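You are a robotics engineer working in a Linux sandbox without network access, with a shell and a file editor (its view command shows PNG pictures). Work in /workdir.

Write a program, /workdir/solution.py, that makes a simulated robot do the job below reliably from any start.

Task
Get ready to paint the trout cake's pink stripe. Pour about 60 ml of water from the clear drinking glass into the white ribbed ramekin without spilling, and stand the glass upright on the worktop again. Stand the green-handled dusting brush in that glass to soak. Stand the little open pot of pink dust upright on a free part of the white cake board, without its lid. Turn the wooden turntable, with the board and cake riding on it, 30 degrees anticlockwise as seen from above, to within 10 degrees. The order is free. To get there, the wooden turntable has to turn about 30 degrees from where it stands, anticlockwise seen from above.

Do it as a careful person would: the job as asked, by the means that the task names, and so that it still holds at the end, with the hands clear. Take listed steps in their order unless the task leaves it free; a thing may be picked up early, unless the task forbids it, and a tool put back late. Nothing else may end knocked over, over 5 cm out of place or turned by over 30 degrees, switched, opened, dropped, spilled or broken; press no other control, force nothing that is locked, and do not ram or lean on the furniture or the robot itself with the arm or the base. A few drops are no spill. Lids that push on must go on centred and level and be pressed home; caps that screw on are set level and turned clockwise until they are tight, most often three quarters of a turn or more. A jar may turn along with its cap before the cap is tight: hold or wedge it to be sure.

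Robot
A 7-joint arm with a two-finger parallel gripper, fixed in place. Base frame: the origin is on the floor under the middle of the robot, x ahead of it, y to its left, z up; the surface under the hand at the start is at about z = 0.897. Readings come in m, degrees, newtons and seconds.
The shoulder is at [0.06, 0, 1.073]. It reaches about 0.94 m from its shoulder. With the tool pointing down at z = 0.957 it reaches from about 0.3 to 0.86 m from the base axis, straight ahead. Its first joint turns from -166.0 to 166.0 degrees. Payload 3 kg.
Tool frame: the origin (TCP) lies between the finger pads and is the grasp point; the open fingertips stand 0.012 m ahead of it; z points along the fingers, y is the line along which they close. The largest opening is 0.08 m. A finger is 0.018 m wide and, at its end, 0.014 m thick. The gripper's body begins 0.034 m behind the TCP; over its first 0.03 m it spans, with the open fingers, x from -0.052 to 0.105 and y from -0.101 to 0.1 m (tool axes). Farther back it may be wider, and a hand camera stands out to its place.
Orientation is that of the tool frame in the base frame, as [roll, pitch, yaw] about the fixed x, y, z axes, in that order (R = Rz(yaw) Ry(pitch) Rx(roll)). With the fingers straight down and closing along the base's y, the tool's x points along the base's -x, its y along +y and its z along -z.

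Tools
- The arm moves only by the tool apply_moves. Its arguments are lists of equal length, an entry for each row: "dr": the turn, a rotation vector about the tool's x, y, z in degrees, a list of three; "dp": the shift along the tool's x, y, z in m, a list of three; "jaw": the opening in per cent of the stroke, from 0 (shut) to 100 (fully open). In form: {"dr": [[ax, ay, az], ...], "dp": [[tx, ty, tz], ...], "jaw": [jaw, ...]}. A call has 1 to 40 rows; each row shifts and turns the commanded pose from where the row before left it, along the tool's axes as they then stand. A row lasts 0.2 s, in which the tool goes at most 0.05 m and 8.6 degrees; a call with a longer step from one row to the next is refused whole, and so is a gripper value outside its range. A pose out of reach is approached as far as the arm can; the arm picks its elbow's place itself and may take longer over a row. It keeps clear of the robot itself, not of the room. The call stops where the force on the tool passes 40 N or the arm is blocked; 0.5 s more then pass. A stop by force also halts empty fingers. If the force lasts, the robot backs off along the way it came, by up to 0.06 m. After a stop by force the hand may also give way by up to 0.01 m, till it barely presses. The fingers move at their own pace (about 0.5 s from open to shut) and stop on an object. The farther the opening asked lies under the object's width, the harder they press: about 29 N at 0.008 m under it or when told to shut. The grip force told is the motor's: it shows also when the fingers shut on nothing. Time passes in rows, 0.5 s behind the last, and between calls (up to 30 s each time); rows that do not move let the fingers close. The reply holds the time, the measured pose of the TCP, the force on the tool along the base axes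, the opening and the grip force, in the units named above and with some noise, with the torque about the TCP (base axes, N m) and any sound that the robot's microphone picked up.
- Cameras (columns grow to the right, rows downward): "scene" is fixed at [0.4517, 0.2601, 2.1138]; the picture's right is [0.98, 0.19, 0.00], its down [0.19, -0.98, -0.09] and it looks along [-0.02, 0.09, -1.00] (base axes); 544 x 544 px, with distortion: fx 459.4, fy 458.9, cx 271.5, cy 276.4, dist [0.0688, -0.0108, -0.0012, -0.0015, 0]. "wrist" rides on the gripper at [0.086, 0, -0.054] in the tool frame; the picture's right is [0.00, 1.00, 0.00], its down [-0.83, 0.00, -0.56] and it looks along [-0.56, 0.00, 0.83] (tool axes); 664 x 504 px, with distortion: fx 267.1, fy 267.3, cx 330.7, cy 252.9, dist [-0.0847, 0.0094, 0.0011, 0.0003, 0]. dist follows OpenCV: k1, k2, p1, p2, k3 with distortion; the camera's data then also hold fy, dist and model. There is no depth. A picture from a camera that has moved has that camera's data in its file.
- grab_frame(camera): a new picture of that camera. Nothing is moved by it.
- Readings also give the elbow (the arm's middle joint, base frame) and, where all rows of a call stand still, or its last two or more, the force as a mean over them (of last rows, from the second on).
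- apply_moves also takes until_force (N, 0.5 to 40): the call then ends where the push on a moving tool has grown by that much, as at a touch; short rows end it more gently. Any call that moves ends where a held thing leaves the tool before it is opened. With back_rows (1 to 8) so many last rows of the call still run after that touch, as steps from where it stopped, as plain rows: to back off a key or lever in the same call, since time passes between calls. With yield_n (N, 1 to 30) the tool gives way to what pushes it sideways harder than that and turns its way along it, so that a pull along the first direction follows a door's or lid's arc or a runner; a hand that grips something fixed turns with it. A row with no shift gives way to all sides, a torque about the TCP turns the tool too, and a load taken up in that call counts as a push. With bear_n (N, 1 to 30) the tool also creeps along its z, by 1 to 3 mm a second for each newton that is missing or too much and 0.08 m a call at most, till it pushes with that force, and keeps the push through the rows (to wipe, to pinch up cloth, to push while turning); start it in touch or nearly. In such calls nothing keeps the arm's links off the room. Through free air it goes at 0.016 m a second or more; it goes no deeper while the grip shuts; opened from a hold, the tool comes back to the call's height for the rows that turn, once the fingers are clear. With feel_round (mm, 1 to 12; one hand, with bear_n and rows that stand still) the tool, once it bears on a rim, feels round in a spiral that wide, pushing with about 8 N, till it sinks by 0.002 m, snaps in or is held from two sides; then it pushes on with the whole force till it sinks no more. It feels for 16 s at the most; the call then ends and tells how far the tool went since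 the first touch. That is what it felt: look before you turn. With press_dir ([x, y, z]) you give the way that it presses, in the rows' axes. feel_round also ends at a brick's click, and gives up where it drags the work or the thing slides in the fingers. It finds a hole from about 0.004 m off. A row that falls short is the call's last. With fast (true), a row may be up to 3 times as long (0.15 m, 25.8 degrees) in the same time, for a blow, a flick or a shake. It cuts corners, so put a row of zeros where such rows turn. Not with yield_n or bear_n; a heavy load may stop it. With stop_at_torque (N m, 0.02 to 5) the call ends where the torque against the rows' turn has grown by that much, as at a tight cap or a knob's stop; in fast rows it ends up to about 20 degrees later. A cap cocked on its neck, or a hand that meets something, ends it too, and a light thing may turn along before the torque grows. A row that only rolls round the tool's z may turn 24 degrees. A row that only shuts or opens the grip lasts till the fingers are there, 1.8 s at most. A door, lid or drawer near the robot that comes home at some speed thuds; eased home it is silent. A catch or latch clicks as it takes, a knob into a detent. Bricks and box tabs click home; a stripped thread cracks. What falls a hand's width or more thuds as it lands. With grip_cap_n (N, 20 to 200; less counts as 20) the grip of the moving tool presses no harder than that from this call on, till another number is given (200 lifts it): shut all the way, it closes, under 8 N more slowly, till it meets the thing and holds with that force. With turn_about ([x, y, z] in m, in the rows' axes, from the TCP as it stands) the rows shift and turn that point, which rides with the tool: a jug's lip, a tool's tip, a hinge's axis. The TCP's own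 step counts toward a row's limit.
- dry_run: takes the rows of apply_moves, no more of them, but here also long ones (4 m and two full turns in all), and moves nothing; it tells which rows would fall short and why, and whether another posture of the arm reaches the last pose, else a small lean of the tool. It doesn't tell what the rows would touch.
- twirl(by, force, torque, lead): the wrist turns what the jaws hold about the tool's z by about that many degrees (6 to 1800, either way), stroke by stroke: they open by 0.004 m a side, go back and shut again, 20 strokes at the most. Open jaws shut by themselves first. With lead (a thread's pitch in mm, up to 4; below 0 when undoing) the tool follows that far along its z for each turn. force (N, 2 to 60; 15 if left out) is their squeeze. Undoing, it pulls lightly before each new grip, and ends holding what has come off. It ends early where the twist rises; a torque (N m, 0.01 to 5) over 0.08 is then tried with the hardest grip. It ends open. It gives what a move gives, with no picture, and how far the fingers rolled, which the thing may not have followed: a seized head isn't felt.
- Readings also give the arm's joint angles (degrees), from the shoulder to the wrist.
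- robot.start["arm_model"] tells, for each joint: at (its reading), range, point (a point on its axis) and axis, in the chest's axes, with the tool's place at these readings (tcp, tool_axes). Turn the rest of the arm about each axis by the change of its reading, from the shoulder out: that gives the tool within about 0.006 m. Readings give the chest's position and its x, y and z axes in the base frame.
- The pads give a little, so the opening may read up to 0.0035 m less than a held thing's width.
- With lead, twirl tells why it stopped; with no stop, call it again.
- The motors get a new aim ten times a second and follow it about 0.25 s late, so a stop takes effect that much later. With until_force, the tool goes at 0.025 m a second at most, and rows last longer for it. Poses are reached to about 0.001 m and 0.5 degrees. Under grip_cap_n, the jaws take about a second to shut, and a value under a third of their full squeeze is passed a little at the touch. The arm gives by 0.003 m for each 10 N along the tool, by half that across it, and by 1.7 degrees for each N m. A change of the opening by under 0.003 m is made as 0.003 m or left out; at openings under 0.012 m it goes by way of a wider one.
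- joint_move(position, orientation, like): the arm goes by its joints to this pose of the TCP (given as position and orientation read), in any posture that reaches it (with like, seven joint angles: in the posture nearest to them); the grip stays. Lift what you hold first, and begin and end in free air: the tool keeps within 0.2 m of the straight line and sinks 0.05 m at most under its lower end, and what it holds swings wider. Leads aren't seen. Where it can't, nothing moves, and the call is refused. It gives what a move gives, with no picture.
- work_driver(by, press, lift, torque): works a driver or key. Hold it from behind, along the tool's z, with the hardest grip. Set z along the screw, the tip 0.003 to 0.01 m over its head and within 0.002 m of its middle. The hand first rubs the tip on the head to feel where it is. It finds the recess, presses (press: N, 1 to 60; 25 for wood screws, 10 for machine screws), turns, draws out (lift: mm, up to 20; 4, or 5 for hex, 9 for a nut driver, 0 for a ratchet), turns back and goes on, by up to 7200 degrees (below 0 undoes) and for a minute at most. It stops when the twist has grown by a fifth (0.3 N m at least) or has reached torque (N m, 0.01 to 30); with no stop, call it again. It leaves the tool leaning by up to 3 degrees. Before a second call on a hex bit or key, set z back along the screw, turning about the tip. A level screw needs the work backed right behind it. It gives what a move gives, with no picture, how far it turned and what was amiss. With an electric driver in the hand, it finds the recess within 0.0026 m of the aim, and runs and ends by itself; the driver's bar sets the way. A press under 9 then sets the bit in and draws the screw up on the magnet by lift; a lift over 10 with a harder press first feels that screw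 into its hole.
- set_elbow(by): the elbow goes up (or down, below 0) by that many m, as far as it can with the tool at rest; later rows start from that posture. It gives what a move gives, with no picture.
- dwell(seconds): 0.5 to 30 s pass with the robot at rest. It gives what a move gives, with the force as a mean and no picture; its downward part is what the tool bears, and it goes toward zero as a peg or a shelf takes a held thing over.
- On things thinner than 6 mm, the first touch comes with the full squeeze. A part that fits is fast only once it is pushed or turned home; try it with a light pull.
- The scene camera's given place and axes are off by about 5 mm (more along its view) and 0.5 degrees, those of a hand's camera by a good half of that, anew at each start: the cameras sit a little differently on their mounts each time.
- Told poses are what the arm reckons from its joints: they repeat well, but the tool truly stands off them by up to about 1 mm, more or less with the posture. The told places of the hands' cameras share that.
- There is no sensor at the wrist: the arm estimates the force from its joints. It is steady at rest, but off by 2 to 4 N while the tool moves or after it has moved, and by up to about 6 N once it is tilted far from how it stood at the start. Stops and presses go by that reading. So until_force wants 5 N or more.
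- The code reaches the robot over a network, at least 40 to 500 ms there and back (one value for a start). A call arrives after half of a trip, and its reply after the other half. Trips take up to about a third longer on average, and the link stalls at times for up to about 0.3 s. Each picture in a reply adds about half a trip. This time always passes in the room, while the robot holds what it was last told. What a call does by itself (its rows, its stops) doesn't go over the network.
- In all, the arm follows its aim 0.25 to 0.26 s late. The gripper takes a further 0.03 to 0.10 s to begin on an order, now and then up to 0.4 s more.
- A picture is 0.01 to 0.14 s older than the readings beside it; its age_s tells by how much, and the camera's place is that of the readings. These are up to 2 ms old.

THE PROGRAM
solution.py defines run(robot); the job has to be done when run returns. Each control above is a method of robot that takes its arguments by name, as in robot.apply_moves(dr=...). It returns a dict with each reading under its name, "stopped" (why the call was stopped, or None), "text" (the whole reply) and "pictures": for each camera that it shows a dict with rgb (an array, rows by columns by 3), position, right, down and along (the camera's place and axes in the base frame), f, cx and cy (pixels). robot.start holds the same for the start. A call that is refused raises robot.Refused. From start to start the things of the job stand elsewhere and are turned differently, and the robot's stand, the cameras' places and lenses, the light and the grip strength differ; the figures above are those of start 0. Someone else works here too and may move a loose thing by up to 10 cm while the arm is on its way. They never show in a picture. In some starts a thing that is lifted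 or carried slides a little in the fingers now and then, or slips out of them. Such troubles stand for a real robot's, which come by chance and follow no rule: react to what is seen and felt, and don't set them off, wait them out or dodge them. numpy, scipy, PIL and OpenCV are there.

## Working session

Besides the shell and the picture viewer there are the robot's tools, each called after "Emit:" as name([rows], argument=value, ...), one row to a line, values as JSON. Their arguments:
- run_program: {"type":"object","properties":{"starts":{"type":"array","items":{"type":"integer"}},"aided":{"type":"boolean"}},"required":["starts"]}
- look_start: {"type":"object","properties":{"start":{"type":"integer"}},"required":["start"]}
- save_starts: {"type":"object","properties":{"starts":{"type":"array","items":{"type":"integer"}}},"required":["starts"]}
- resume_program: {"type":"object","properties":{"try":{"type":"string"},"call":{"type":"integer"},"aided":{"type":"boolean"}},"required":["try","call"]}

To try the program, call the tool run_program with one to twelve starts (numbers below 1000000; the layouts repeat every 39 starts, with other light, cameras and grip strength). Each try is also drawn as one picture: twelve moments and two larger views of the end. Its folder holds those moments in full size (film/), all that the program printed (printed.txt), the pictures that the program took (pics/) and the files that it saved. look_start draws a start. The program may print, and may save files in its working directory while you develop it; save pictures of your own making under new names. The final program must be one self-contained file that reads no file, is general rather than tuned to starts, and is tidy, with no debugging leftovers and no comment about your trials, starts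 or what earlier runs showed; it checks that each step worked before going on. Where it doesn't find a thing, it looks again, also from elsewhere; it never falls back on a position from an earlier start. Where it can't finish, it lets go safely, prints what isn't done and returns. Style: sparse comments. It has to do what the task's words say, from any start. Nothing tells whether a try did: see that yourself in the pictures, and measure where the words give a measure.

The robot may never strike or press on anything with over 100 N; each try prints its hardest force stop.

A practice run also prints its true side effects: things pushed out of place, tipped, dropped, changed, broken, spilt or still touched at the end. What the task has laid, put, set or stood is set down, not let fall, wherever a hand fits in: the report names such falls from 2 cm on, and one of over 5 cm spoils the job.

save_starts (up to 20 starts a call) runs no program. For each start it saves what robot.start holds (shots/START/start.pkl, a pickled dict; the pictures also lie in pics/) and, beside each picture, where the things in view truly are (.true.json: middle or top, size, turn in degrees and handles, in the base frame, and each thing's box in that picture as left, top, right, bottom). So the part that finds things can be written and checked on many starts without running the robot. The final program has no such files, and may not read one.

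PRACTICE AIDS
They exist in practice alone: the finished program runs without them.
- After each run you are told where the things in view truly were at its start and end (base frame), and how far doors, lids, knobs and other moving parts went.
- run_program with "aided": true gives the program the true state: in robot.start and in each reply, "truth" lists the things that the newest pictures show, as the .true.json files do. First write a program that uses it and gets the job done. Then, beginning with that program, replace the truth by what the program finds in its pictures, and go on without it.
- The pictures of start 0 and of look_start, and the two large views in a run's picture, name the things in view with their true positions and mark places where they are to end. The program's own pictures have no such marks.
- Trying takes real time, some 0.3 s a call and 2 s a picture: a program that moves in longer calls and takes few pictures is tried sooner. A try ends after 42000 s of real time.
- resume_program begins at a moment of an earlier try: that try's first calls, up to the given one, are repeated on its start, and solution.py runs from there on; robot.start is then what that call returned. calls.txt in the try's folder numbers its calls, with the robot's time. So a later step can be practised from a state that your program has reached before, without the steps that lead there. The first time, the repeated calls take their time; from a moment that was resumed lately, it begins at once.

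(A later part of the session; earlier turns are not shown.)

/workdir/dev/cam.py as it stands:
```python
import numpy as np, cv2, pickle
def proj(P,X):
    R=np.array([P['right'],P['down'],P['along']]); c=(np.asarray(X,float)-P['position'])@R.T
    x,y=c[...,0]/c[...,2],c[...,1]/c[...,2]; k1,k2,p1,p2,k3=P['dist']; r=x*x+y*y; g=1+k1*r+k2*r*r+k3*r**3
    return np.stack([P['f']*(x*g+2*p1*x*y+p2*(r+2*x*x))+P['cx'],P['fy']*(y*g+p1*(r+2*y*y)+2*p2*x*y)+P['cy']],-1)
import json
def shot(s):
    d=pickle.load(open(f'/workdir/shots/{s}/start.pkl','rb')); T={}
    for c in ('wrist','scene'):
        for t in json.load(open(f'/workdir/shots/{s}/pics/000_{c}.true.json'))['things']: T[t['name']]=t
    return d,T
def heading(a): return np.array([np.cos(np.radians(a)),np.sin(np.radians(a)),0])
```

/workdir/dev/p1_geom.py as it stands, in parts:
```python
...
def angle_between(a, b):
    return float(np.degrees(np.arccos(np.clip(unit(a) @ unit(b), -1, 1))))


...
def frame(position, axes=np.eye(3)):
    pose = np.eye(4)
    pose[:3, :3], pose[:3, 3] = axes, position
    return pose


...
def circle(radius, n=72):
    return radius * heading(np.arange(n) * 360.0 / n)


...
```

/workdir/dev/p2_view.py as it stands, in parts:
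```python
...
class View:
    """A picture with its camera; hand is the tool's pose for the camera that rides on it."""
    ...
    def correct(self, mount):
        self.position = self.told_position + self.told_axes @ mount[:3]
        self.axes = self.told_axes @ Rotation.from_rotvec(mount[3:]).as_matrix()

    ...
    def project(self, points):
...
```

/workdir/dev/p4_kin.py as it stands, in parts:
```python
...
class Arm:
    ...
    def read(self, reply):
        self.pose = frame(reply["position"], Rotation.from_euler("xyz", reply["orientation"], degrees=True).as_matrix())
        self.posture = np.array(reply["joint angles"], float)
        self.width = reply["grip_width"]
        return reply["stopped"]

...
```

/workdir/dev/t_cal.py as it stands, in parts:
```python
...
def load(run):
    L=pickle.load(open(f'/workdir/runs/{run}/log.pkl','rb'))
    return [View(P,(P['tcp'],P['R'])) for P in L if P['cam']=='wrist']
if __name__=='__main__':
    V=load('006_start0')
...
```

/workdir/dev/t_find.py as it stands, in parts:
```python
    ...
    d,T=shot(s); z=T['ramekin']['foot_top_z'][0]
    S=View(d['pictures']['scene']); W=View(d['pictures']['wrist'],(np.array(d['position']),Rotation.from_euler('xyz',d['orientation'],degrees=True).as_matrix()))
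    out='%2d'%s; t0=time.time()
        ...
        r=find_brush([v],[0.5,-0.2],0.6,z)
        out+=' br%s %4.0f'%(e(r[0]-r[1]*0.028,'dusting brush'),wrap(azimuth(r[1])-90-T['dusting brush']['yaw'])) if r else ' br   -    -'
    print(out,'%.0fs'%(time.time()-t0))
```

```bash
cd /workdir/dev; cat > dbg.py <<'E'


import pickle, time, traceback
_LOG=[]; _PICS=[]; _N=[0]
np.set_printoptions(precision=4,suppress=True,linewidth=250,legacy='1.25')
def _s(a):
    if isinstance(a,(float,np.floating)): return '%.4f'%a
    if isinstance(a,np.ndarray) and a.shape==(4,4): return '<lean%.0f>'%angle_between(a[:3,2],-Z)
    if isinstance(a,np.ndarray) and a.shape==(7,): return str(a.round().astype(int))
    if isinstance(a,(list,tuple)): return '('+' '.join(map(_s,a))+')'
    return str(a)
def DBG(n,*a):
    if n in('rate',): return
    _LOG.append('    '+n+' '+' '.join(map(_s,a)))
class _Spy:
    def __init__(s,r):
        s.r=r; s.start=r.start; s.Refused=r.Refused; s.last={}; s.o=r.start; s.truth(r.start)
    def truth(s,o):
        for t in o.get('truth') or []:
            v=np.array(list(t['centre'])+[t.get('yaw',t.get('now',0)),t.get('tilt',0)])
            l=s.last.get(t['name'])
            if l is None or np.abs(v-l)[:3].max()>0.0011 or np.abs(v-l)[3:].max()>1.1:
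                R=Rotation.from_euler('xyz',s.o['orientation'],degrees=True).as_matrix(); rel=(v[:3]-s.o['position'])@R
                s.last[t['name']]=v; _LOG.append('        TRUE %s %s %s'%(t['name'],v,'inhand %s'%(rel*1000).round(1) if np.linalg.norm(rel)<0.06 else ''))
    def __getattr__(s,n):
        def f(**k):
            try: o=getattr(s.r,n)(**k)
            except s.Refused as e:
                _LOG.append('REFUSED %s %s'%(n,e)); raise
            _N[0]+=1
            if n=='grab_frame':
                _PICS.append(dict(n=_N[0],cam=k['camera'],position=s.o['position'],orientation=s.o['orientation'],width=s.o['grip_width'],q=s.o['joint angles'],truth=o.get('truth')))
                _LOG.append('%d pic %s'%(_N[0],k['camera']))
            else:
                s.o=o
                snd=[l for l in o['text'].split('\n') if 'sound' in l or 'hear' in l]
                if n!='dwell' or snd: _LOG.append('%d %s t%.0f %s %s q%s w%.4f F%s %s %s'%(_N[0],n[:5],o['time'],len(k.get('dr',[])),o['position'],np.round(o['joint angles']).astype(int),o['grip_width'],np.round(o['wrist_force']).astype(int),'STOP '+o['stopped'] if o['stopped'] else '',snd or ''))
            s.truth(o)
            return o
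        return f
_run=run
def run(robot):
    t=time.process_time()
    try: _run(_Spy(robot))
    except Exception:
        _LOG.append(traceback.format_exc()); print(traceback.format_exc()[-600:])
    finally:
        open('log.txt','w').write('\n'.join(_LOG)+'\ncpu %.0f\n'%(time.process_time()-t)); pickle.dump(_PICS,open('views.pkl','wb'))
    print([l.strip()[8:] for l in _LOG if l.startswith('    trouble')],[l.split()[1][:5] for l in _LOG if l.startswith('    water')])
E
cat > build.py <<'E'
import sys,re,glob
src=''.join(open(f).read() for f in sorted(glob.glob('/workdir/dev/p[1-9]_*.py')))
if __name__=='__main__':
    if sys.argv[1]=='final': out=re.sub(r'(?m)^ *DBG\(.*\n','',src)
    else: out=src+open('/workdir/dev/dbg.py').read()
    compile(out,'s','exec'); open('/workdir/solution.py','w').write(out); print(len(out.split('\n')),'lines')
E
cat > lib.py <<'E'
import build,pickle,json,glob,sys,time
from cam import shot
exec(compile(build.src,'SRC','exec'))
np.set_printoptions(precision=4,suppress=True,linewidth=200,legacy='1.25')
LAST={}; LOUD=[False]
def DBG(n,*a):
    LAST[n]=a
    if LOUD[0] and n!='rate': print(n,*a)
def rundir(r): return glob.glob('/workdir/runs/%03d_*'%r)[0]
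def metas(r): return {m['n']:m for m in pickle.load(open(rundir(r)+'/views.pkl','rb'))}
def calib(r):
    l=[l for l in open(rundir(r)+'/log.txt') if l.startswith('    calib')][-1].replace('[',' ').replace(']',' ').split()
    v=np.array(l[4:11],float); return np.r_[v[:3]/1000,np.radians(v[3:6])],v[6]
def view(r,n,correct=True):
    m=metas(r)[n]; b=rundir(r)+'/pics/%03d_%s'%(n,m['cam']); P=json.load(open(b+'.json')); P['rgb']=cv2.imread(b+'.png')[...,::-1]
    if m['cam']=='scene': return View(P)
    v=View(P,frame(m['position'],Rotation.from_euler('xyz',m['orientation'],degrees=True).as_matrix()),m['width'])
    if correct: v.correct(calib(r)[0])
    return v
E
sed -i "s/^exec(''.join.*/from lib import */; /^LAST={}/d; /^def DBG/d" t_find.py
sed -i "s/W=View(d\['pictures'\]\['wrist'\],(np.array/W=View(d['pictures']['wrist'],frame(np.array/; s/e(r\[0\]-r\[1\]\*0.028,'dusting brush'),wrap(azimuth(r\[1\])-90-T\['dusting brush'\]\['yaw'\])) if r else/e(r[:3]-heading(r[3])*0.028,'dusting brush'),wrap(r[3]-90-T['dusting brush']['yaw'])) if r is not None else/" t_find.py
python3 build.py dbg; python3 t_find.py
```

```text
1377 lines
 0 B  17 -1.3 q0.96 T  20 q0.44 | G 347 q0.35 R  18 q1.00 br  16    0 | G   3 q0.72 R   3 q0.48 br   4    0 2s
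 1 B   8 -0.3 q0.97 T   2 q0.47 | G 149 q0.49 R   5 q0.97 br   3    0 | G   3 q0.86 R   5 q0.85 br   3   -0 2s
 2 B  17 -1.0 q0.91 T  15 q0.46 | G  12 q0.56 R  12 q0.99 br  13   -1 | G   3 q0.74 R   4 q0.50 br   6   -0 2s
 3 B   3 -0.4 q0.95 T   4 q0.44 | G   2 q0.23 R   4 q0.99 br   1    0 | G 668 q0.14 R   1 q0.50 br   -    - 2s
 4 B   3  0.6 q1.00 T   4 q0.44 | G 287 q0.14 R   5 q0.80 br   0    1 | G   5 q0.82 R   4 q0.86 br   -    - 2s
 5 B   1 -0.6 q0.95 T   4 q0.44 | G   3 q0.35 R   1 q0.93 br   3    0 | G   6 q0.81 R   7 q0.87 br   6   -1 2s
 6 B   5 -0.2 q1.00 T   7 q0.44 | G   4 q0.32 R   4 q0.86 br   7    0 | G   2 q0.72 R   2 q0.00 br   2   -1 2s
 7 B   6  0.9 q1.00 T   4 q0.44 | G   7 q0.30 R   8 q0.86 br   8    1 | G 587 q0.48 R  17 q0.40 br   4   -1 2s
 8 B   9  0.5 q0.95 T  12 q0.45 | G   6 q0.61 R   8 q1.00 br   7    1 | G 550 q0.17 R   0 q0.51 br   7    0 2s
 9 B  11 -0.5 q0.95 T   2 q0.46 | G 665 q0.16 R   8 q1.00 br   6    0 | G 714 q0.14 R   5 q0.45 br  10   -1 2s
10 B   4 -0.4 q0.95 T   3 q0.44 | G   3 q0.54 R   3 q0.86 br   2    1 | G 604 q0.13 R   5 q0.12 br   8   -1 2s
11 B   2  0.4 q0.95 T  11 q0.47 | G 669 q0.23 R   1 q0.97 br   3    0 | G 722 q0.14 R   1 q0.38 br   -    - 2s
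12 B   2 -0.2 q0.95 T   5 q0.42 | G 615 q0.30 R   5 q0.96 br   6    1 | G   1 q0.53 R   5 q0.57 br   3   -1 2s
13 B   8  0.5 q0.96 T   4 q0.43 | G   7 q0.45 R   9 q0.94 br   6    1 | G   3 q0.71 R   4 q0.64 br   2   -0 2s
14 B  19  0.4 q1.00 T  14 q0.44 | G 518 q0.25 R  22 q0.68 br  19    1 | G   2 q0.41 R   4 q0.51 br   2   -1 2s
15 B   4  0.1 q0.97 T   5 q0.38 | G 459 q0.36 R   5 q0.83 br   5    0 | G 467 q0.11 R   7 q0.34 br   7   -0 2s
16 B   2  0.3 q0.96 T   4 q0.43 | G   1 q0.45 R   3 q0.98 br   2    1 | G 541 q0.16 R   7 q0.54 br   -    - 2s
17 B   7  0.9 q0.95 T   7 q0.46 | G  10 q0.51 R  14 q1.00 br  10    1 | G 531 q0.15 R   5 q0.31 br   9   -1 2s
18 B   4 -0.1 q1.00 T   8 q0.44 | G 345 q0.07 R   7 q0.82 br   5   -0 | G   4 q0.78 R  11 q0.46 br   2   -2 2s
19 B   7 -0.1 q0.99 T  10 q0.33 | G   1 q0.27 R   4 q0.82 br   2    0 | G 470 q0.33 R   2 q0.43 br   8   -0 2s
20 B   8 -0.6 q0.96 T  14 q0.44 | G 630 q0.18 R  10 q0.78 br  13    0 | G 447 q0.64 R   9 q0.75 br   2   -1 2s
21 B   8 -0.3 q0.95 T   7 q0.44 | G   6 q0.41 R   7 q1.00 br   6    0 | G   5 q0.33 R 270 q0.00 br  10   -0 2s
22 B  21 -0.2 q0.95 T  18 q0.44 | G  13 q0.45 R  19 q1.00 br  14    1 | G   3 q0.56 R   6 q0.96 br   -    - 2s
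23 B   6  0.9 q0.95 T   7 q0.43 | G   5 q0.63 R   5 q0.98 br   5    1 | G 466 q0.51 R   3 q0.54 br   7   -0 2s
24 B   7  0.6 q0.72 T   4 q0.46 | G   2 q0.56 R   6 q0.95 br   2    1 | G   0 q0.59 R 630 q0.20 br   0   -1 2s
25 B   9  0.2 q0.80 T  13 q0.43 | G 134 q0.09 R   4 q0.98 br   9   -0 | G   5 q0.54 R   4 q0.60 br   3    0 2s
26 B   8  1.0 q0.95 T   8 q0.44 | G 189 q0.07 R  13 q1.00 br   -    - | G   0 q0.94 R   3 q0.82 br   2   -1 2s
27 B  11  0.4 q0.96 T   8 q0.43 | G 883 q0.17 R  11 q0.84 br   6    1 | G 544 q0.00 R   4 q0.38 br   1   -1 2s
28 B   9 -0.4 q0.90 T   8 q0.45 | G 482 q0.25 R   5 q0.94 br   5    1 | G 361 q0.42 R   3 q0.49 br   4    0 2s
29 B   5 -0.7 q0.96 T  14 q0.45 | G 114 q0.08 R   7 q0.95 br  11   -0 | G 316 q0.43 R   3 q0.78 br   4   -1 2s
30 B  11 -0.1 q1.00 T  13 q0.46 | G  19 q0.47 R  18 q0.68 br  18    0 | G   4 q0.83 R   2 q0.79 br   3   -1 2s
31 B   2  0.3 q0.96 T   4 q0.44 | G   0 q0.42 R   3 q0.99 br   1    0 | G 499 q0.40 R   4 q0.49 br   0   -0 2s
32 B   5  0.3 q0.96 T  12 q0.46 | G 501 q0.21 R   9 q1.00 br  10    1 | G 221 q0.20 R   7 q0.39 br   -    - 2s
33 B  17 -0.4 q0.97 T  20 q0.44 | G  13 q0.23 R  12 q1.00 br  16    0 | G   4 q0.49 R   6 q0.70 br   2    0 2s
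34 B   5 -0.6 q0.96 T   4 q0.45 | G 612 q0.14 R   4 q0.99 br   3    1 | G   3 q0.82 R   3 q0.89 br   4    0 2s
35 B   7 -0.3 q0.96 T   8 q0.44 | G   9 q0.28 R   7 q0.96 br   6    1 | G   1 q0.92 R   4 q0.91 br   0   -0 2s
36 B  12  0.7 q0.91 T  19 q0.46 | G 863 q0.12 R  13 q0.97 br   -    - | G 532 q0.34 R   7 q0.58 br   -    - 2s
37 B   8  0.2 q1.00 T   1 q0.46 | G   8 q0.19 R  11 q0.81 br   6    1 | G   2 q0.37 R   2 q0.68 br   1    0 2s
38 B   2 -0.4 q1.00 T  10 q0.46 | G   7 q0.45 R   5 q0.85 br   7   -0 | G   5 q0.79 R   5 q0.91 br   5   -0 2s
39 B   9 -0.4 q0.96 T  16 q0.45 | G  14 q0.36 R  10 q0.89 br  15    1 | G   4 q0.89 R   5 q0.77 br   1    0 2s
```

Emit:
run_program(starts=[5], aided=true)

```text
start 5: the program ran to its end; ended at 265 s after 128 calls; force stops 0; side effects: none; picture: runs/013_start5/film.png
truly, at the start (base frame, m): water glass middle [0.566, 0.069, 0.94], turned 130.0 degrees; ramekin middle [0.763, 0.256, 0.926], turned -136.0 degrees; dusting brush middle [0.479, 0.168, 0.909], turned 43.0 degrees; pink dust pot middle [0.815, -0.14, 0.917], turned -100.0 degrees; cake board middle [0.498, 0.534, 0.945], turned 155.0 degrees; wooden turntable middle [0.449, 0.519, 0.93], turned to -0.0 degrees (shut 0.0, open 360.0); green pot lid middle [0.501, 0.381, 0.953], turned 151.0 degrees; blue dust pot middle [0.644, 0.347, 0.965], turned 97.0 degrees; green dust pot middle [0.56, 0.388, 0.965], turned 71.0 degrees; flat brush middle [0.7, 0.044, 0.906], turned -45.0 degrees; blue pot lid middle [0.634, 0.4, 0.953], turned 150.0 degrees
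truly, at the end (base frame, m): water glass middle [0.572, 0.059, 0.94], turned 127.0 degrees; ramekin middle [0.763, 0.256, 0.926], turned -136.0 degrees; island worktop top [0.612, 0.591, 0.903], turned 130.0 degrees; dusting brush middle [0.564, 0.103, 1.005], turned -159.0 degrees; pink dust pot middle [0.665, 0.417, 0.965], turned -55.0 degrees; cake board middle [0.485, 0.556, 0.945], turned -176.0 degrees; wooden turntable middle [0.449, 0.519, 0.93], turned to 29.0 degrees (shut 0.0, open 360.0); flat brush middle [0.7, 0.044, 0.906], turned -45.0 degrees; pink pot lid middle [0.719, -0.004, 0.906], turned 130.0 degrees; work sheet middle [0.81, -0.058, 0.903], its own corners [[1.054, -0.101, 0.904], [0.775, 0.186, 0.903], [0.567, -0.016, 0.903], [0.845, -0.303, 0.903]], 100% lying open; mixing dish middle [0.843, -0.011, 0.91], turned 130.0 degrees
truly, parts that move: wooden turntable turns from 0 (shut) to 360 (open) degrees: -0 at the start, -0 to 29.1 on the way, 29 at the end
        ~~~~~~~~~~~~^^^^^^^^^^^^^^^^^^^^^^^^^^^^^^^^^^^^^^^^^^^^^^^^
  File "solution.py", line 866, in look_at
    return self.look()
           ~~~~~~~~~^^
  File "solution.py", line 854, in look
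    view = View(self.robot.grab_frame(camera="wrist")["pictures"]["wrist"], self.arm.pose, self.arm.width)
                ~~~~~~~~~~~~~~~~~~~~~^^^^^^^^^^^^^^^^
  File "solution.py", line 1365, in f
    s.truth(o)
    ~~~~~~~^^^
  File "solution.py", line 1347, in truth
    v=np.array(list(t['centre'])+[t.get('yaw',t.get('now',0)),t.get('tilt',0)])
                    ~^^^^^^^^^^
KeyError: 'centre'

[] ['111.1', '66.24', '59.80']
```

```bash
cd /workdir; sed -i "s/        for t in o.get('truth') or \[\]:/        for t in [t for t in o.get('truth') or [] if 'centre' in t and 'lue' not in t['name'] and 'green' not in t['name']]:/" dev/dbg.py; grep -v "rank view_route\|brush head" runs/013_start5/log.txt | cut -c1-230; wc -l dev/p*.py
```

```text
        TRUE water glass [  0.566   0.069   0.94  130.      0.   ] 
        TRUE ramekin [   0.763    0.256    0.926 -136.       0.   ] 
        TRUE dusting brush [ 0.479  0.168  0.909 43.    92.   ] 
        TRUE pink dust pot [   0.815   -0.14     0.917 -100.       0.   ] 
        TRUE cake board [  0.498   0.534   0.945 155.      0.   ] 
        TRUE wooden turntable [ 0.449  0.519  0.93  -0.     0.   ] 
        TRUE green pot lid [  0.501   0.381   0.953 151.    180.   ] 
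        TRUE blue dust pot [ 0.644  0.347  0.965 97.     0.   ] 
        TRUE green dust pot [ 0.56   0.388  0.965 71.     0.   ] 
        TRUE flat brush [  0.7     0.044   0.906 -45.     90.   ] 
        TRUE blue pot lid [  0.634   0.4     0.953 150.    180.   ] 
    board [  0.4983   0.5356 -25.6166] 0.9494
    ramekin [0.7629 0.2535 0.946 ] 0.9241
1 joint t2 0 [0.5192, 0.2854, 1.1794] q[28  3  4 97  0 90  0] w0.0800 F[-1 -2  1]  
        TRUE trout cake [  0.49    0.525   0.991 155.      0.   ] 
        TRUE pink pot lid [  0.719  -0.004   0.906 130.    180.   ] 
3 pic wrist
4 joint t6 0 [0.5953, 0.0732, 1.1795] q[15  2 -7 98  0 90  0] w0.0800 F[-1  0  1]  
        TRUE work sheet [ 0.81  -0.058  0.903  0.     0.   ] 
        TRUE mixing dish [  0.843  -0.011   0.91  130.      0.   ] 
6 pic wrist
7 joint t10 0 [0.6702, 0.1358, 1.1792] q[ 15  11   1  89 -10  79 -92] w0.0800 F[-1 -1  0]  
9 pic wrist
10 joint t15 0 [0.6221, 0.1387, 1.1879] q[  15  -13   -1  128   -1   31 -180] w0.0800 F[1 0 1]  
12 pic wrist
    calib 2317 1867 0.1175 [1.2024 1.1175 3.3709] [-0.2865  0.033  -0.0585] 0.9019
    ramekin [0.7622 0.2565 0.9479] 0.9986
    glass [0.5651 0.0691 0.9774] 0.8415
    pot None 0 (0.0017 0.0023 0.0020 0.0015 0.0010 0.0043)
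    brush [  0.4591   0.1882   0.9089 133.1485] 0.0187
13 joint t25 0 [0.3543, 0.5045, 1.245] q[ 56  14   5  73  -1 103   1] w0.0800 F[ 1 -1  1]  
15 pic wrist
16 joint t29 0 [0.4958, 0.3893, 1.2456] q[ 44  14  -3  73   1 103   0] w0.0800 F[ 0 -1  0]  
18 pic wrist
    board [  0.497    0.5313 -24.7915] 0.9247
    pivot [0.4453 0.5157] 0.4222
    rest 30.0000
    rank drag_route 13 36 1.8557 (((0 15 0) [ 49 -17   0 123   0  75 -31]))
19 joint t34 0 [0.3677, 0.3485, 1.1723] q[ 47 -17   1 122   0  75 -32] w0.0800 F[ 0 -1  2]  
20 apply t37 10 [0.3677, 0.3482, 0.9643] q[ 46  -5   3 142   0  43 -32] w0.0000 F[1 1 2]  
21 apply t41 24 [0.3678, 0.3482, 0.9509] q[ 46  -4   3 143   0  41 -32] w0.0000 F[1 0 2] STOP stopped in row 16: the force on the tool changed by as much as was asked; the commanded pose now lies on the row's line, as far along as
    wood True 0.0010
22 apply t48 31 [0.4609, 0.3309, 0.9511] q[ 40   5  -1 132   0  43 -70] w0.0000 F[-2 -1 10]  
        TRUE cake board [   0.485    0.556    0.945 -176.       0.   ] 
        TRUE wooden turntable [ 0.449  0.519  0.93  29.1    0.   ] 
        TRUE green pot lid [   0.562    0.424    0.953 -180.     180.   ] 
        TRUE green dust pot [  0.61    0.459   0.965 100.      0.   ] 
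        TRUE trout cake [   0.482    0.545    0.991 -176.       0.   ] 
        TRUE blue pot lid [  0.668   0.505   0.953 179.    180.   ] 
        TRUE blue dust pot [  0.703   0.464   0.965 126.      0.   ] 
23 apply t50 6 [0.4603, 0.331, 1.0665] q[ 40  -4   0 125   0  60 -70] w0.0000 F[-2  0 -1]  
        TRUE green pot lid [  0.561   0.424   0.953 180.    180.   ] 
24 apply t51 3 [0.461, 0.3311, 1.1669] q[ 39  -8   0 113   0  74 -70] w0.0000 F[ 0 -2  0]  
25 joint t54 0 [0.3394, 0.5194, 1.2454] q[ 60  15   2  71   0 104   0] w0.0000 F[ 0 -1  0]  
27 pic wrist
28 joint t58 0 [0.4854, 0.4086, 1.2456] q[ 44  15   0  71   0 104   0] w0.0000 F[ 0 -1  2]  
30 pic wrist
    board [0.4831 0.5526 3.9735] 0.9526
    pivot [0.4473 0.515 ] 0.4331
    rest 1.2350
31 pic scene
32 joint t64 0 [0.6803, -0.1798, 1.1723] q[-16  16  -1  83   0  82   0] w0.0000 F[-1 -1  1]  
34 pic wrist
35 joint t67 0 [0.7023, -0.0673, 1.1716] q[-9 16  4 83 -1 82  0] w0.0000 F[ 0 -1  2]  
37 pic wrist
    pot [ 0.8143 -0.1399  0.9189] 1 (0.0170 0.0039)
    spots (([-0.192  0.128] 0.0610) ([-0.116  0.14 ] 0.0490) ([ 0.172 -0.148] 0.0410) ([0.144 0.152] 0.0362) ([ 0.004 -0.156] 0.0330) ([0.008 0.16 ] 0.0290))
    rank pot_route 115 2916 2.7985 (((5 0 ([0.6649 0.4169 0.9499] 0.0410) 0 0.1250) [ -10   29    0   64    0   82 -180]))
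38 joint t79 0 [0.7679, -0.1315, 1.1719] q[ -12   29    3   64   -1   82 -180] w0.0000 F[-1 -2  1]  
39 apply t81 2 [0.7972, -0.1369, 1.1202] q[ -12   36    3   60   -2   79 -179] w0.0444 F[ 0 -1  0]  
        TRUE trout print [1.111 0.097 0.903 0.    0.   ] 
41 pic wrist
42 apply t84 4 [0.8086, -0.1385, 0.9804] q[ -11   42    1   72   -1   62 -180] w0.0444 F[ 0 -2  1]  
44 pic wrist
    pot [ 0.8146 -0.1399  0.9207] 1 (0.0188)
    approach pot [ 0.0003 -0.0001  0.    ]
45 apply t86 1 [0.8085, -0.1387, 0.981] q[ -11   41    1   72   -1   62 -180] w0.0444 F[ 0 -2  1]  
46 apply t90 13 [0.8143, -0.1403, 0.9213] q[ -12   46    2   72   -1   57 -179] w0.0444 F[ 0 -1  2]  
47 apply t92 4 [0.8143, -0.1402, 0.9214] q[ -12   46    2   72   -1   57 -179] w0.0286 F[ 0 -1  2]  
    take pot 0.0286
48 apply t93 3 [0.8141, -0.1402, 0.9411] q[ -12   45    2   72   -1   59 -179] w0.0286 F[ 0 -1 -1]  
        TRUE pink dust pot [   0.814   -0.14     0.937 -100.       0.   ] inhand [-0.5 -0.2  4.1]
49 apply t100 29 [0.6647, 0.4166, 1.0141] q[  21   35   18   80  -12   62 -174] w0.0286 F[-1  0  0]  
        TRUE pink dust pot [  0.664   0.417   1.01  -55.      0.   ] inhand [-0.7 -0.7  4.1]
50 apply t102 8 [0.6645, 0.4166, 0.9751] q[  21   37   18   82  -13   58 -174] w0.0286 F[ 0  0 -1]  
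        TRUE pink dust pot [  0.665   0.417   0.971 -55.      0.   ] inhand [ 0.3 -0.1  4.1]
51 apply t104 19 [0.6647, 0.4169, 0.9692] q[  21   37   18   82  -13   57 -173] w0.0284 F[-1 -1  2] STOP stopped in row 9: the force on the tool changed by as much as was asked; the commanded pose now lies on the row's line, as fa
        TRUE pink dust pot [  0.665   0.417   0.965 -55.      0.   ] inhand [-0.1  0.1  4.2]
    lower 0.0003
52 apply t106 4 [0.6647, 0.4169, 0.9692] q[  21   37   18   82  -13   57 -173] w0.0444 F[-1 -1  2]  
53 apply t108 6 [0.6614, 0.4146, 1.039] q[  20   33   19   79  -12   65 -174] w0.0444 F[ 0 -3  0]  
54 apply t110 4 [0.6532, 0.4085, 1.1717] q[  21   31   21   64  -11   83 -175] w0.0444 F[ 0  0 -1]  
55 joint t115 0 [0.6241, 0.335, 1.172] q[32 23 -2 72  0 91  0] w0.0444 F[ 0 -1  2]  
57 pic wrist
58 joint t118 0 [0.5741, 0.4091, 1.1721] q[37 23  2 72 -1 91  0] w0.0444 F[-1 -1  0]  
60 pic wrist
    pot [0.6639 0.4169 0.9681] 1 (0.0182)
    rank pour_route 88 768 1.9940 (((<lean35> -90 25 (40 66)) [ 38  37  -4  77 -36  64 -85]))
    rank glass_route 229 351 2.3170 (((-90 <lean35> -75 25 (40 66)) [ 19  -4   7 110 -33  87 -65]))
61 joint t124 0 [0.5564, 0.1274, 1.1726] q[ 28  -4  -1 110 -33  87 -65] w0.0444 F[1 1 2]  
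62 apply t126 4 [0.5575, 0.1192, 1.0318] q[ 26   2  -2 123 -36  70 -56] w0.0800 F[2 0 1]  
64 pic wrist
    glass [0.565  0.0688 0.9774] 0.9945
    approach glass [0.0002 0.0002 0.0001]
65 apply t129 1 [0.5574, 0.1194, 1.0319] q[ 26   2  -2 123 -36  70 -56] w0.0800 F[1 0 0]  
66 apply t133 18 [0.5637, 0.0709, 0.9622] q[ 22   6  -5 129 -41  59 -54] w0.0800 F[0 0 1]  
68 pic wrist
    rim [0.5648 0.0693 0.9754] 0.4788
    depth 0.0228 0.5889
    water 111.1307 [-0.0002  0.0004 -0.0019]
69 apply t136 4 [0.5641, 0.0713, 0.9626] q[ 22   6  -5 129 -41  59 -54] w0.0660 F[0 0 1]  
    take glass 0.0660
70 apply t138 3 [0.5696, 0.064, 0.9742] q[ 22   6  -5 128 -40  60 -56] w0.0660 F[-1  1 -3]  
        TRUE water glass [  0.571   0.062   0.952 130.      0.   ] inhand [-11.   -1.1  19.4]
71 apply t140 5 [0.57, 0.0636, 1.0249] q[ 22   1  -4 126 -38  65 -60] w0.0660 F[ 0 -1 -1]  
        TRUE water glass [  0.571   0.062   1.003 130.      0.   ] inhand [-11.2  -0.8  18.9]
    rank pour_route 35 192 2.2162 (((<lean35> -75 25 (39.7385 60.3215) <lean35>) [ 22   1  -4 126 -38  65 -60]))
72 apply t145 17 [0.7078, 0.3327, 1.0246] q[ 28  28   6  93 -45  51 -91] w0.0660 F[ 0 -1 -2]  
        TRUE water glass [   0.71     0.332    1.003 -178.       0.   ] inhand [-10.5  -0.6  19. ]
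74 pic wrist
    rim [0.7097 0.3314 1.038 ] 0.5229
    rim [0.7097 0.3314 1.0381] 0.5229
    rim [0.7097 0.3314 1.038 ] 0.5228
    held glass [0.7097 0.3314 1.038 ] [ 0.2124 -0.2209] 0.5288
    slide [-0.0002 -0.0004 -0.002 ]
    ramekin [0.7624 0.2552 0.9479] 0.9444
75 apply t151 14 [0.7462, 0.277, 1.0219] q[  12   29   14   91  -22   46 -111] w0.0660 F[ 0 -1 -2]  
        TRUE water glass [   0.744    0.283    1.    -176.      20.   ] inhand [-11.3  -0.8  19.8]
76 apply t156 22 [0.7467, 0.2766, 1.023] q[  14   29   11   91  -23   46 -110] w0.0660 F[ 0 -2 -2]  
        TRUE water glass [   0.745    0.282    1.001 -177.      18.   ] inhand [-11.1  -0.8  19.8]
78 apply t162 14 [0.7074, 0.3331, 1.0252] q[ 29  27   5  93 -44  51 -91] w0.0660 F[ 1 -1 -1]  
        TRUE water glass [   0.71     0.333    1.003 -178.       0.   ] inhand [-10.9  -1.2  19.5]
79 apply t167 20 [0.5704, 0.0637, 0.9871] q[ 21   4  -4 128 -40  61 -57] w0.0660 F[0 0 0]  
        TRUE water glass [  0.571   0.062   0.965 130.      0.   ] inhand [-11.3  -0.4  19.1]
80 apply t168 4 [0.5702, 0.0637, 0.9676] q[ 21   6  -4 128 -41  59 -55] w0.0660 F[0 0 1]  
        TRUE water glass [  0.571   0.062   0.946 130.      0.   ] inhand [-11.   -0.6  18.7]
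81 apply t171 19 [0.57, 0.0634, 0.9626] q[ 21   7  -4 128 -41  58 -55] w0.0660 F[0 1 4] STOP stopped in row 10: the force on the tool changed by as much as was asked; the commanded pose now lies on the row's line, as far along as 
        TRUE water glass [  0.571   0.061   0.941 130.      0.   ] inhand [-10.4  -0.7  19.1]
    lower 0.0007
82 apply t172 4 [0.57, 0.0634, 0.9626] q[ 21   7  -4 128 -41  58 -55] w0.0800 F[0 1 3]  
85 pic wrist
    rim [0.5701 0.0605 0.972 ] 0.5662
    depth 0.0388 0.4755
    water 66.2402 [-0.0002 -0.0009 -0.0054]
86 apply t178 4 [0.57, 0.0634, 0.9626] q[ 21   7  -4 128 -41  58 -55] w0.0660 F[0 1 3]  
    take glass 0.0660
87 apply t179 3 [0.5701, 0.0628, 0.9744] q[ 21   6  -4 128 -40  60 -56] w0.0660 F[ 0  0 -3]  
        TRUE water glass [  0.571   0.061   0.952 130.      0.   ] inhand [-11.3  -0.7  19.4]
88 apply t181 5 [0.5701, 0.063, 1.0257] q[ 21   1  -4 126 -38  65 -60] w0.0660 F[ 1  0 -2]  
        TRUE water glass [  0.571   0.061   1.004 130.      0.   ] inhand [-10.8  -0.7  19. ]
    rank pour_route 35 192 2.2122 (((<lean35> -75 25 (55.1307 60.3215) <lean35>) [ 21   1  -4 126 -38  65 -60]))
89 apply t185 17 [0.7088, 0.3318, 1.0258] q[ 27  27   7  93 -45  51 -91] w0.0660 F[ 0 -1 -1]  
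        TRUE water glass [   0.711    0.331    1.004 -178.       0.   ] inhand [-10.6  -0.3  19.2]
91 pic wrist
    rim [0.7104 0.3295 1.0333] 0.4923
    rim [0.7104 0.3295 1.0341] 0.4919
    rim [0.7104 0.3295 1.034 ] 0.4930
    held glass [0.7104 0.3295 1.034 ] [ 1.0826 -1.2797] 0.5359
    slide [-0.0001 -0.0007 -0.0066]
    ramekin [0.7626 0.2552 0.9479] 0.9581
92 apply t192 18 [0.7476, 0.2761, 1.0225] q[   3   32   22   87   -7   50 -121] w0.0660 F[ 0 -1 -2]  
        TRUE water glass [   0.742    0.286    1.003 -173.      35.   ] inhand [-11.1  -0.2  19.6]
93 apply t196 17 [0.7465, 0.2761, 1.0232] q[  12   29   14   91  -24   46 -110] w0.0654 F[ 0 -2 -2]  
        TRUE water glass [   0.747    0.281    1.002 -180.      18.   ] inhand [-8.8 -1.5 19.9]
95 apply t202 14 [0.7083, 0.3312, 1.0254] q[ 26  27   7  93 -45  51 -91] w0.0654 F[ 2 -1  1]  
        TRUE water glass [  0.712   0.33    1.004 179.      1.   ] inhand [-9.2 -0.8 19.7]
96 apply t207 20 [0.5704, 0.0631, 0.9874] q[ 19   4  -2 128 -40  61 -57] w0.0654 F[ 1 -1  1]  
        TRUE water glass [  0.572   0.059   0.966 127.      1.   ] inhand [-8.7 -1.  20. ]
97 apply t209 4 [0.5705, 0.0629, 0.9681] q[ 19   6  -2 128 -41  59 -55] w0.0654 F[0 0 2]  
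        TRUE water glass [  0.572   0.059   0.947 127.      1.   ] inhand [-8.7 -1.  19.6]
98 apply t211 19 [0.5703, 0.0627, 0.9625] q[ 19   7  -2 128 -41  58 -55] w0.0654 F[-1  0  3] STOP stopped in row 10: the force on the tool changed by as much as was asked; the commanded pose now lies on the row's line, as far alon
        TRUE water glass [  0.572   0.059   0.941 127.      1.   ] inhand [-9.1 -1.2 19.9]
    lower -0.0001
99 apply t213 4 [0.5703, 0.0627, 0.9625] q[ 19   7  -2 128 -41  58 -55] w0.0800 F[-1  0  2]  
102 pic wrist
    rim [0.5713 0.0578 0.9719] 0.6054
    depth 0.0412 0.4613
    water 59.8026 [ 0.001  -0.0035 -0.0055]
103 apply t218 6 [0.5654, 0.0912, 1.0235] q[ 20   2   0 125 -37  67 -58] w0.0800 F[0 0 0]  
104 apply t220 4 [0.5646, 0.0916, 1.1722] q[ 21  -5   2 112 -34  84 -68] w0.0800 F[0 0 2]  
    rank brush_route 32 90 1.1131 (((12 280) [ 19 -16  -3 120  10  81  61]))
105 joint t224 0 [0.4865, 0.1594, 1.1719] q[ 19 -16  -2 120  10  81  61] w0.0800 F[ 0 -2  0]  
106 apply t226 4 [0.4868, 0.159, 1.0156] q[ 19  -9  -2 137  12  58  57] w0.0296 F[-1 -1  2]  
108 pic wrist
    brush [  0.4589   0.1889   0.9089 132.9087] 0.0101
    approach brush [0.0006 0.0002 0.0001]
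109 apply t228 1 [0.4862, 0.1598, 1.0155] q[ 19  -9  -2 137  12  58  57] w0.0296 F[-2 -2  1]  
110 apply t230 5 [0.4866, 0.1597, 0.9453] q[ 19  -2  -1 141  15  48  54] w0.0296 F[-1 -1  2]  
111 apply t232 5 [0.4864, 0.1598, 0.9216] q[ 19   1  -1 141  16  44  53] w0.0296 F[-1 -1  3]  
112 apply t234 19 [0.4866, 0.1597, 0.9167] q[ 19   2  -1 142  16  43  52] w0.0296 F[ 0 -1  3] STOP stopped in row 10: the force on the tool changed by as much as was asked; the commanded pose now lies on the row's line, as far alo
    lower 0.0008
113 apply t235 1 [0.4864, 0.1596, 0.9179] q[ 19   1  -1 142  16  44  52] w0.0296 F[ 0 -1  1]  
114 apply t237 4 [0.4865, 0.1596, 0.9179] q[ 19   1  -1 142  16  44  53] w0.0100 F[0 0 1]  
    take brush 0.0100
115 apply t238 3 [0.4858, 0.1594, 0.9358] q[ 19  -1  -1 141  15  46  54] w0.0100 F[ 0  0 -1]  
        TRUE dusting brush [ 0.478  0.168  0.927 43.    92.   ] inhand [ 9.5  0.1 11. ]
116 apply t247 40 [0.5549, 0.1041, 1.1216] q[  35    0  -41  118   49   88 -120] w0.0100 F[-2  0  0]  
        TRUE dusting brush [   0.554    0.107    1.108 -163.      26.   ] inhand [ 9.1 -0.4 10.5]
117 apply t248 1 [0.5574, 0.1028, 1.1231] q[  34    2  -41  116   49   92 -125] w0.0100 F[-2 -2  1]  
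        TRUE dusting brush [   0.557    0.106    1.109 -159.      25.   ] inhand [ 9.6 -0.5 10.8]
119 pic wrist
120 apply t253 17 [0.5593, 0.0949, 1.0216] q[  37   10  -44  121   52   84 -135] w0.0100 F[-2 -2  5]  
        TRUE dusting brush [   0.559    0.098    1.007 -159.      30.   ] inhand [ 9.2 -0.6 11.7]
122 pic wrist
123 apply t257 4 [0.5594, 0.0951, 1.0205] q[  37   10  -44  121   52   84 -136] w0.0298 F[-1 -2  2]  
        TRUE dusting brush [   0.564    0.103    1.005 -159.      40.   ] inhand [ 7.9 -6.7 14.7]
124 apply t259 6 [0.5696, 0.0578, 1.0723] q[  34    9  -46  115   48   91 -133] w0.0298 F[-2 -2 -1]  
125 apply t260 3 [0.569, 0.0582, 1.1726] q[  33    2  -44  107   45   98 -122] w0.0298 F[-1 -2 -1]  
126 joint t264 0 [0.5669, 0.0013, 1.2319] q[  3   9  -3  81   0 115   0] w0.0298 F[ 0 -1  0]  
128 pic wrist
Traceback (most recent call last):
  File "solution.py", line 1371, in run
    try: _run(_Spy(robot))
         ~~~~^^^^^^^^^^^^^
  File "solution.py", line 1315, in run
    step()
    ~~~~^^
  File "solution.py", line 1301, in soak_brush
    if not self.brush_is_in_glass():
           ~~~~~~~~~~~~~~~~~~~~~~^^
  File "solution.py", line 1274, in brush_is_in_glass
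    views = [self.look_at(glass + shift * across, lean=25, distance=0.42) for shift in (-0.06, 0.06)]
             ~~~~~~~~~~~~^^^^^^^^^^^^^^^^^^^^^^^^^^^^^^^^^^^^^^^^^^^^^^^^
  File "solution.py", line 866, in look_at
    return self.look()
           ~~~~~~~~~^^
  File "solution.py", line 854, in look
    view = View(self.robot.grab_frame(camera="wrist")["pictures"]["wrist"], self.arm.pose, self.arm.width)
                ~~~~~~~~~~~~~~~~~~~~~^^^^^^^^^^^^^^^^
  File "solution.py", line 1365, in f
    s.truth(o)
    ~~~~~~~^^^
  File "solution.py", line 1347, in truth
    v=np.array(list(t['centre'])+[t.get('yaw',t.get('now',0)),t.get('tilt',0)])
                    ~^^^^^^^^^^
KeyError: 'centre'

cpu 19
  135 dev/p1_geom.py
  140 dev/p2_view.py
  309 dev/p3_find.py
  194 dev/p4_kin.py
  190 dev/p5_place.py
  359 dev/p6_job.py
 1327 total
```

View /workdir/runs/013_start5/film.png

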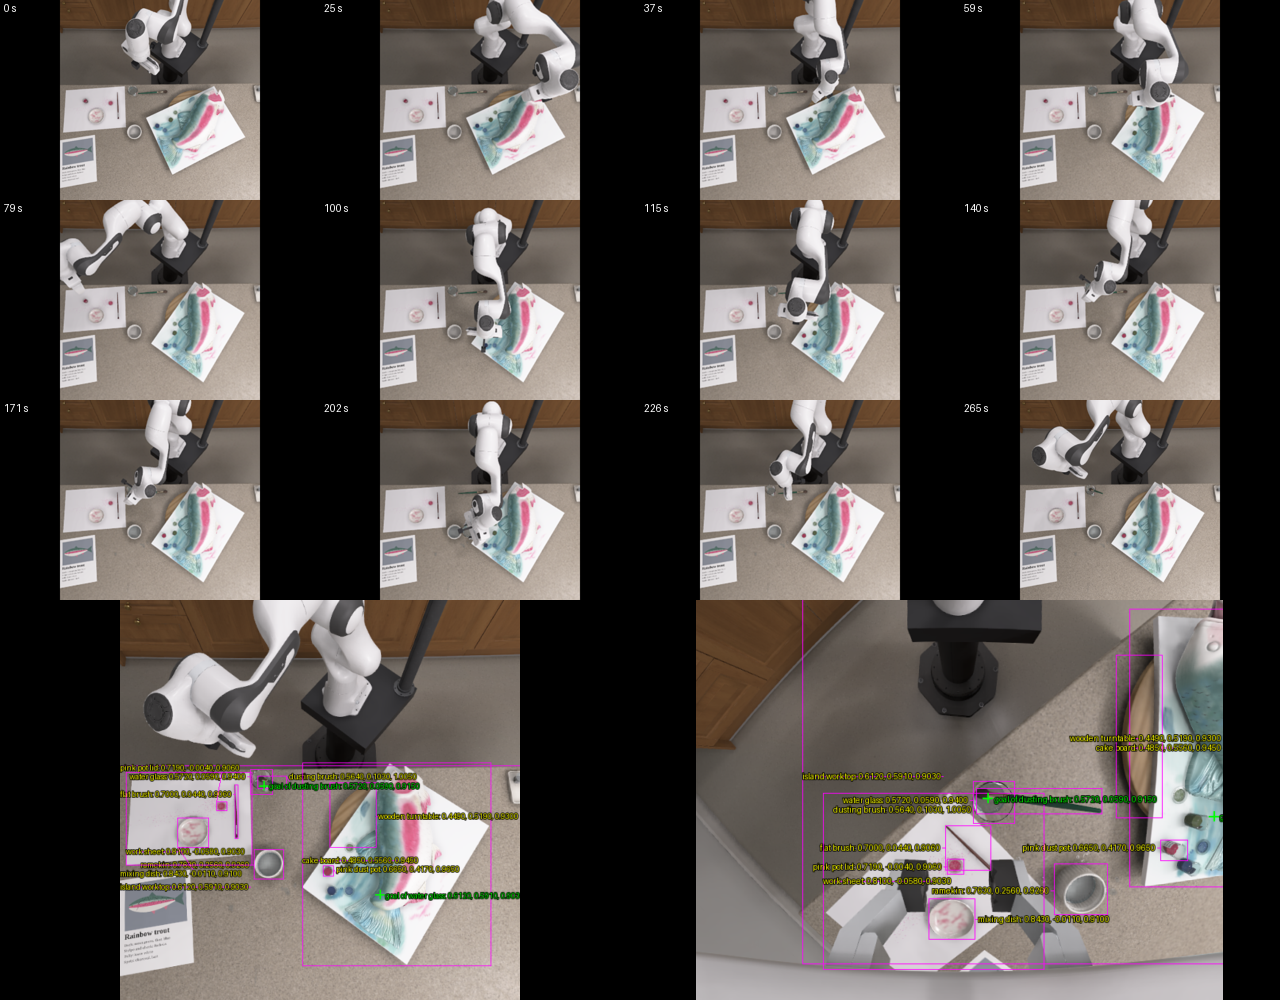

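```bash
cd /workdir/dev; cat > v4.py <<'E'
from lib import *
ims=[]
for n,rim,d in ((68,[0.5648,0.0693,0.9754],0.0228),(85,[0.5701,0.0605,0.972],0.0388)):
    v=view(13,n); rim=np.array(rim); k=3
    im=cv2.resize(np.clip(v.rgb*(0.8+0.2*v.clear[...,None]),0,255).astype(np.uint8),None,fx=k,fy=k,interpolation=cv2.INTER_CUBIC)
    for pts,c in ((rim+circle(GLASS_RIM_R,48),(255,0,0)),(rim-d*Z+circle(GLASS_INNER_R-GLASS_TAPER*d,48),(255,255,0))):
        for p in v.project(pts): cv2.circle(im,tuple(int(x) for x in (p+0.5)*k),1,c,-1)
    ims.append(im[240*k:,190*k:470*k])
cv2.imwrite('../pics/m.png',np.hstack(ims)[...,::-1])
E
python3 v4.py
```

```text
Traceback (most recent call last):
  File "/workdir/dev/v4.py", line 4, in <module>
    v=view(13,n); rim=np.array(rim); k=3
  File "/workdir/dev/lib.py", line 15, in view
    m=metas(r)[n]; b=rundir(r)+'/pics/%03d_%s'%(n,m['cam']); P=json.load(open(b+'.json')); P['rgb']=cv2.imread(b+'.png')[...,::-1]
                                                                         ~~~~^^^^^^^^^^^
FileNotFoundError: [Errno 2] No such file or directory: '/workdir/runs/013_start5/pics/068_wrist.json'
```

View /workdir/pics/m.png

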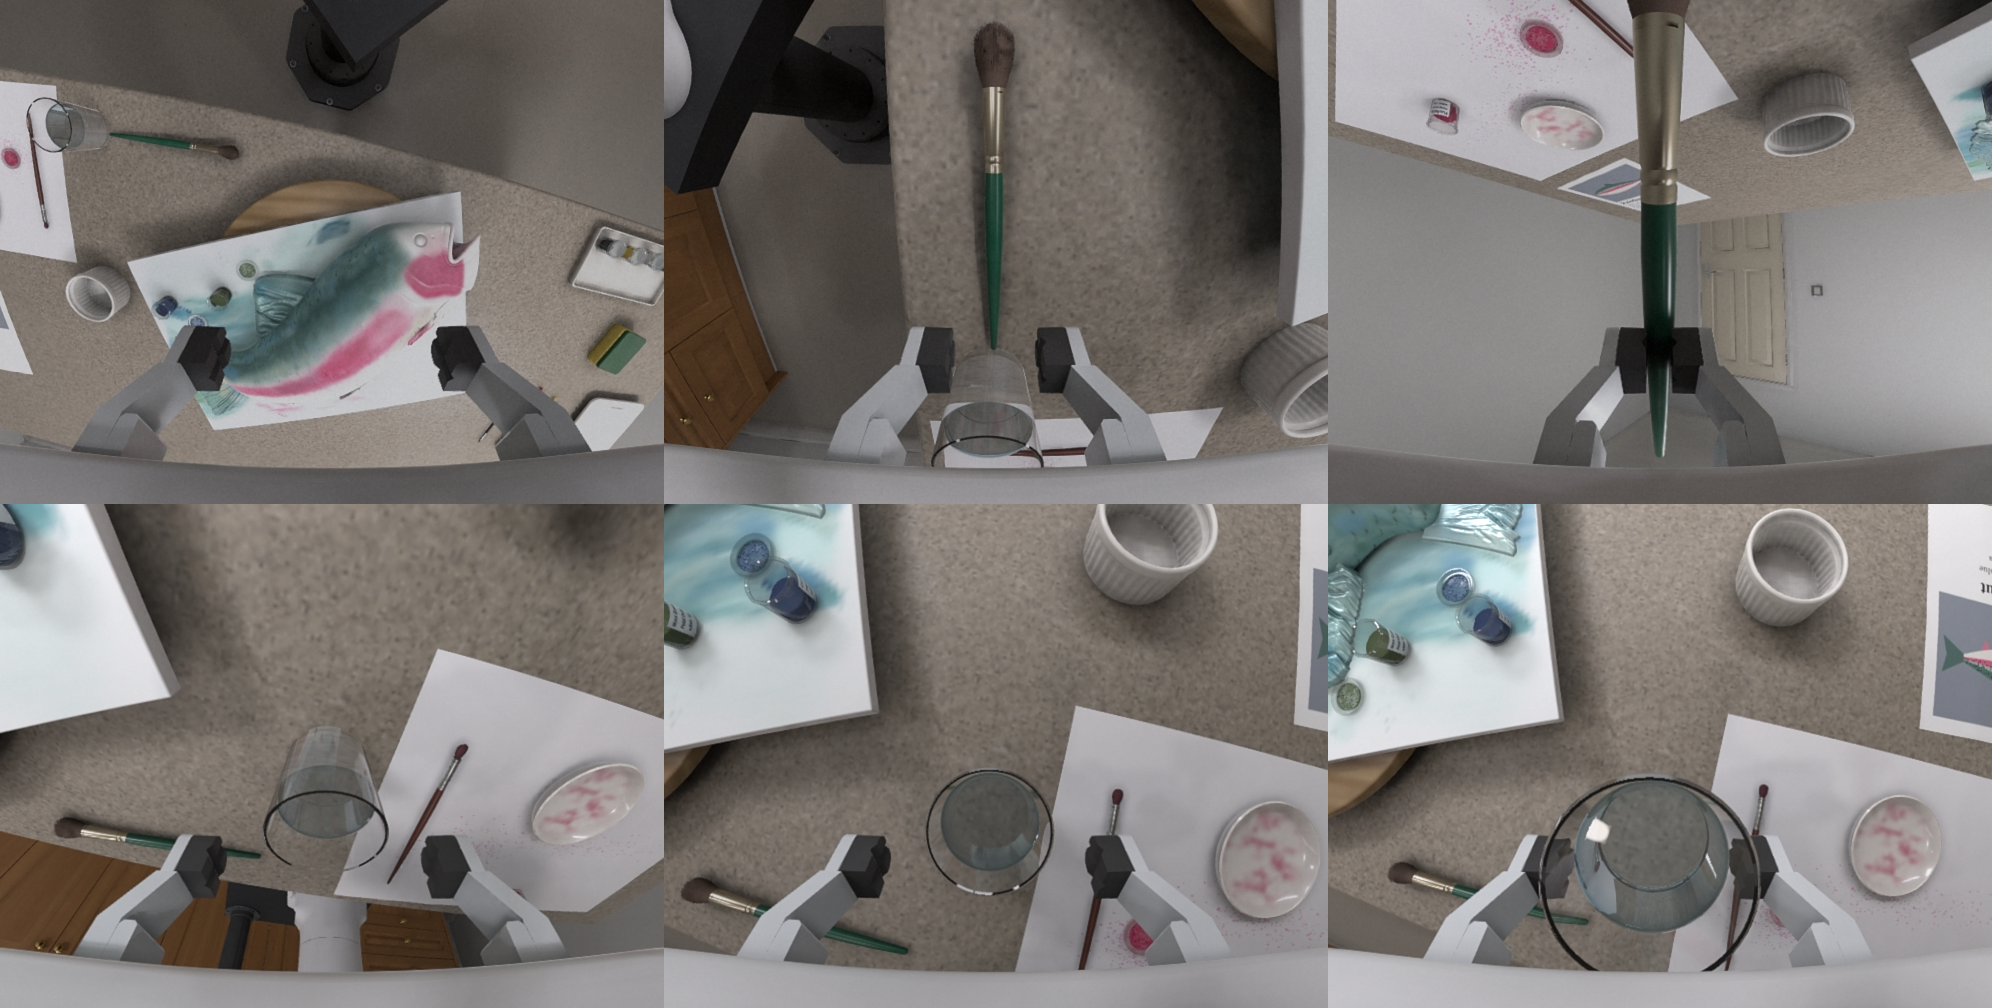

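```bash
cd /workdir/dev; ls ../runs/013_start5/pics/*.png | xargs -n1 basename | tr '\n' ' '; python3 - <<'E'
s=open('lib.py').read()
s=s.replace("b=rundir(r)+'/pics/%03d_%s'%(n,m['cam'])","b=sorted(glob.glob(rundir(r)+'/pics/*.png'))[2+sorted(metas(r)).index(n)][:-4]")
open('lib.py','w').write(s)
E
python3 -c "
from lib import *
print(sorted(metas(13)))"; rm ../pics/m.png; python3 v4.py
```

```text
000_scene.png 000_wrist.png 003_wrist.png 007_wrist.png 011_wrist.png 014_wrist.png 018_wrist.png 022_wrist.png 034_wrist.png 037_wrist.png 039_scene.png 042_wrist.png 046_wrist.png 051_wrist.png 055_wrist.png 072_wrist.png 075_wrist.png 080_wrist.png 085_wrist.png 092_wrist.png 106_wrist.png 113_wrist.png 127_wrist.png 134_wrist.png 146_wrist.png 150_wrist.png 156_wrist.png [3, 6, 9, 12, 15, 18, 27, 30, 31, 34, 37, 41, 44, 57, 60, 64, 68, 74, 85, 91, 102, 108, 119, 122, 128]
```

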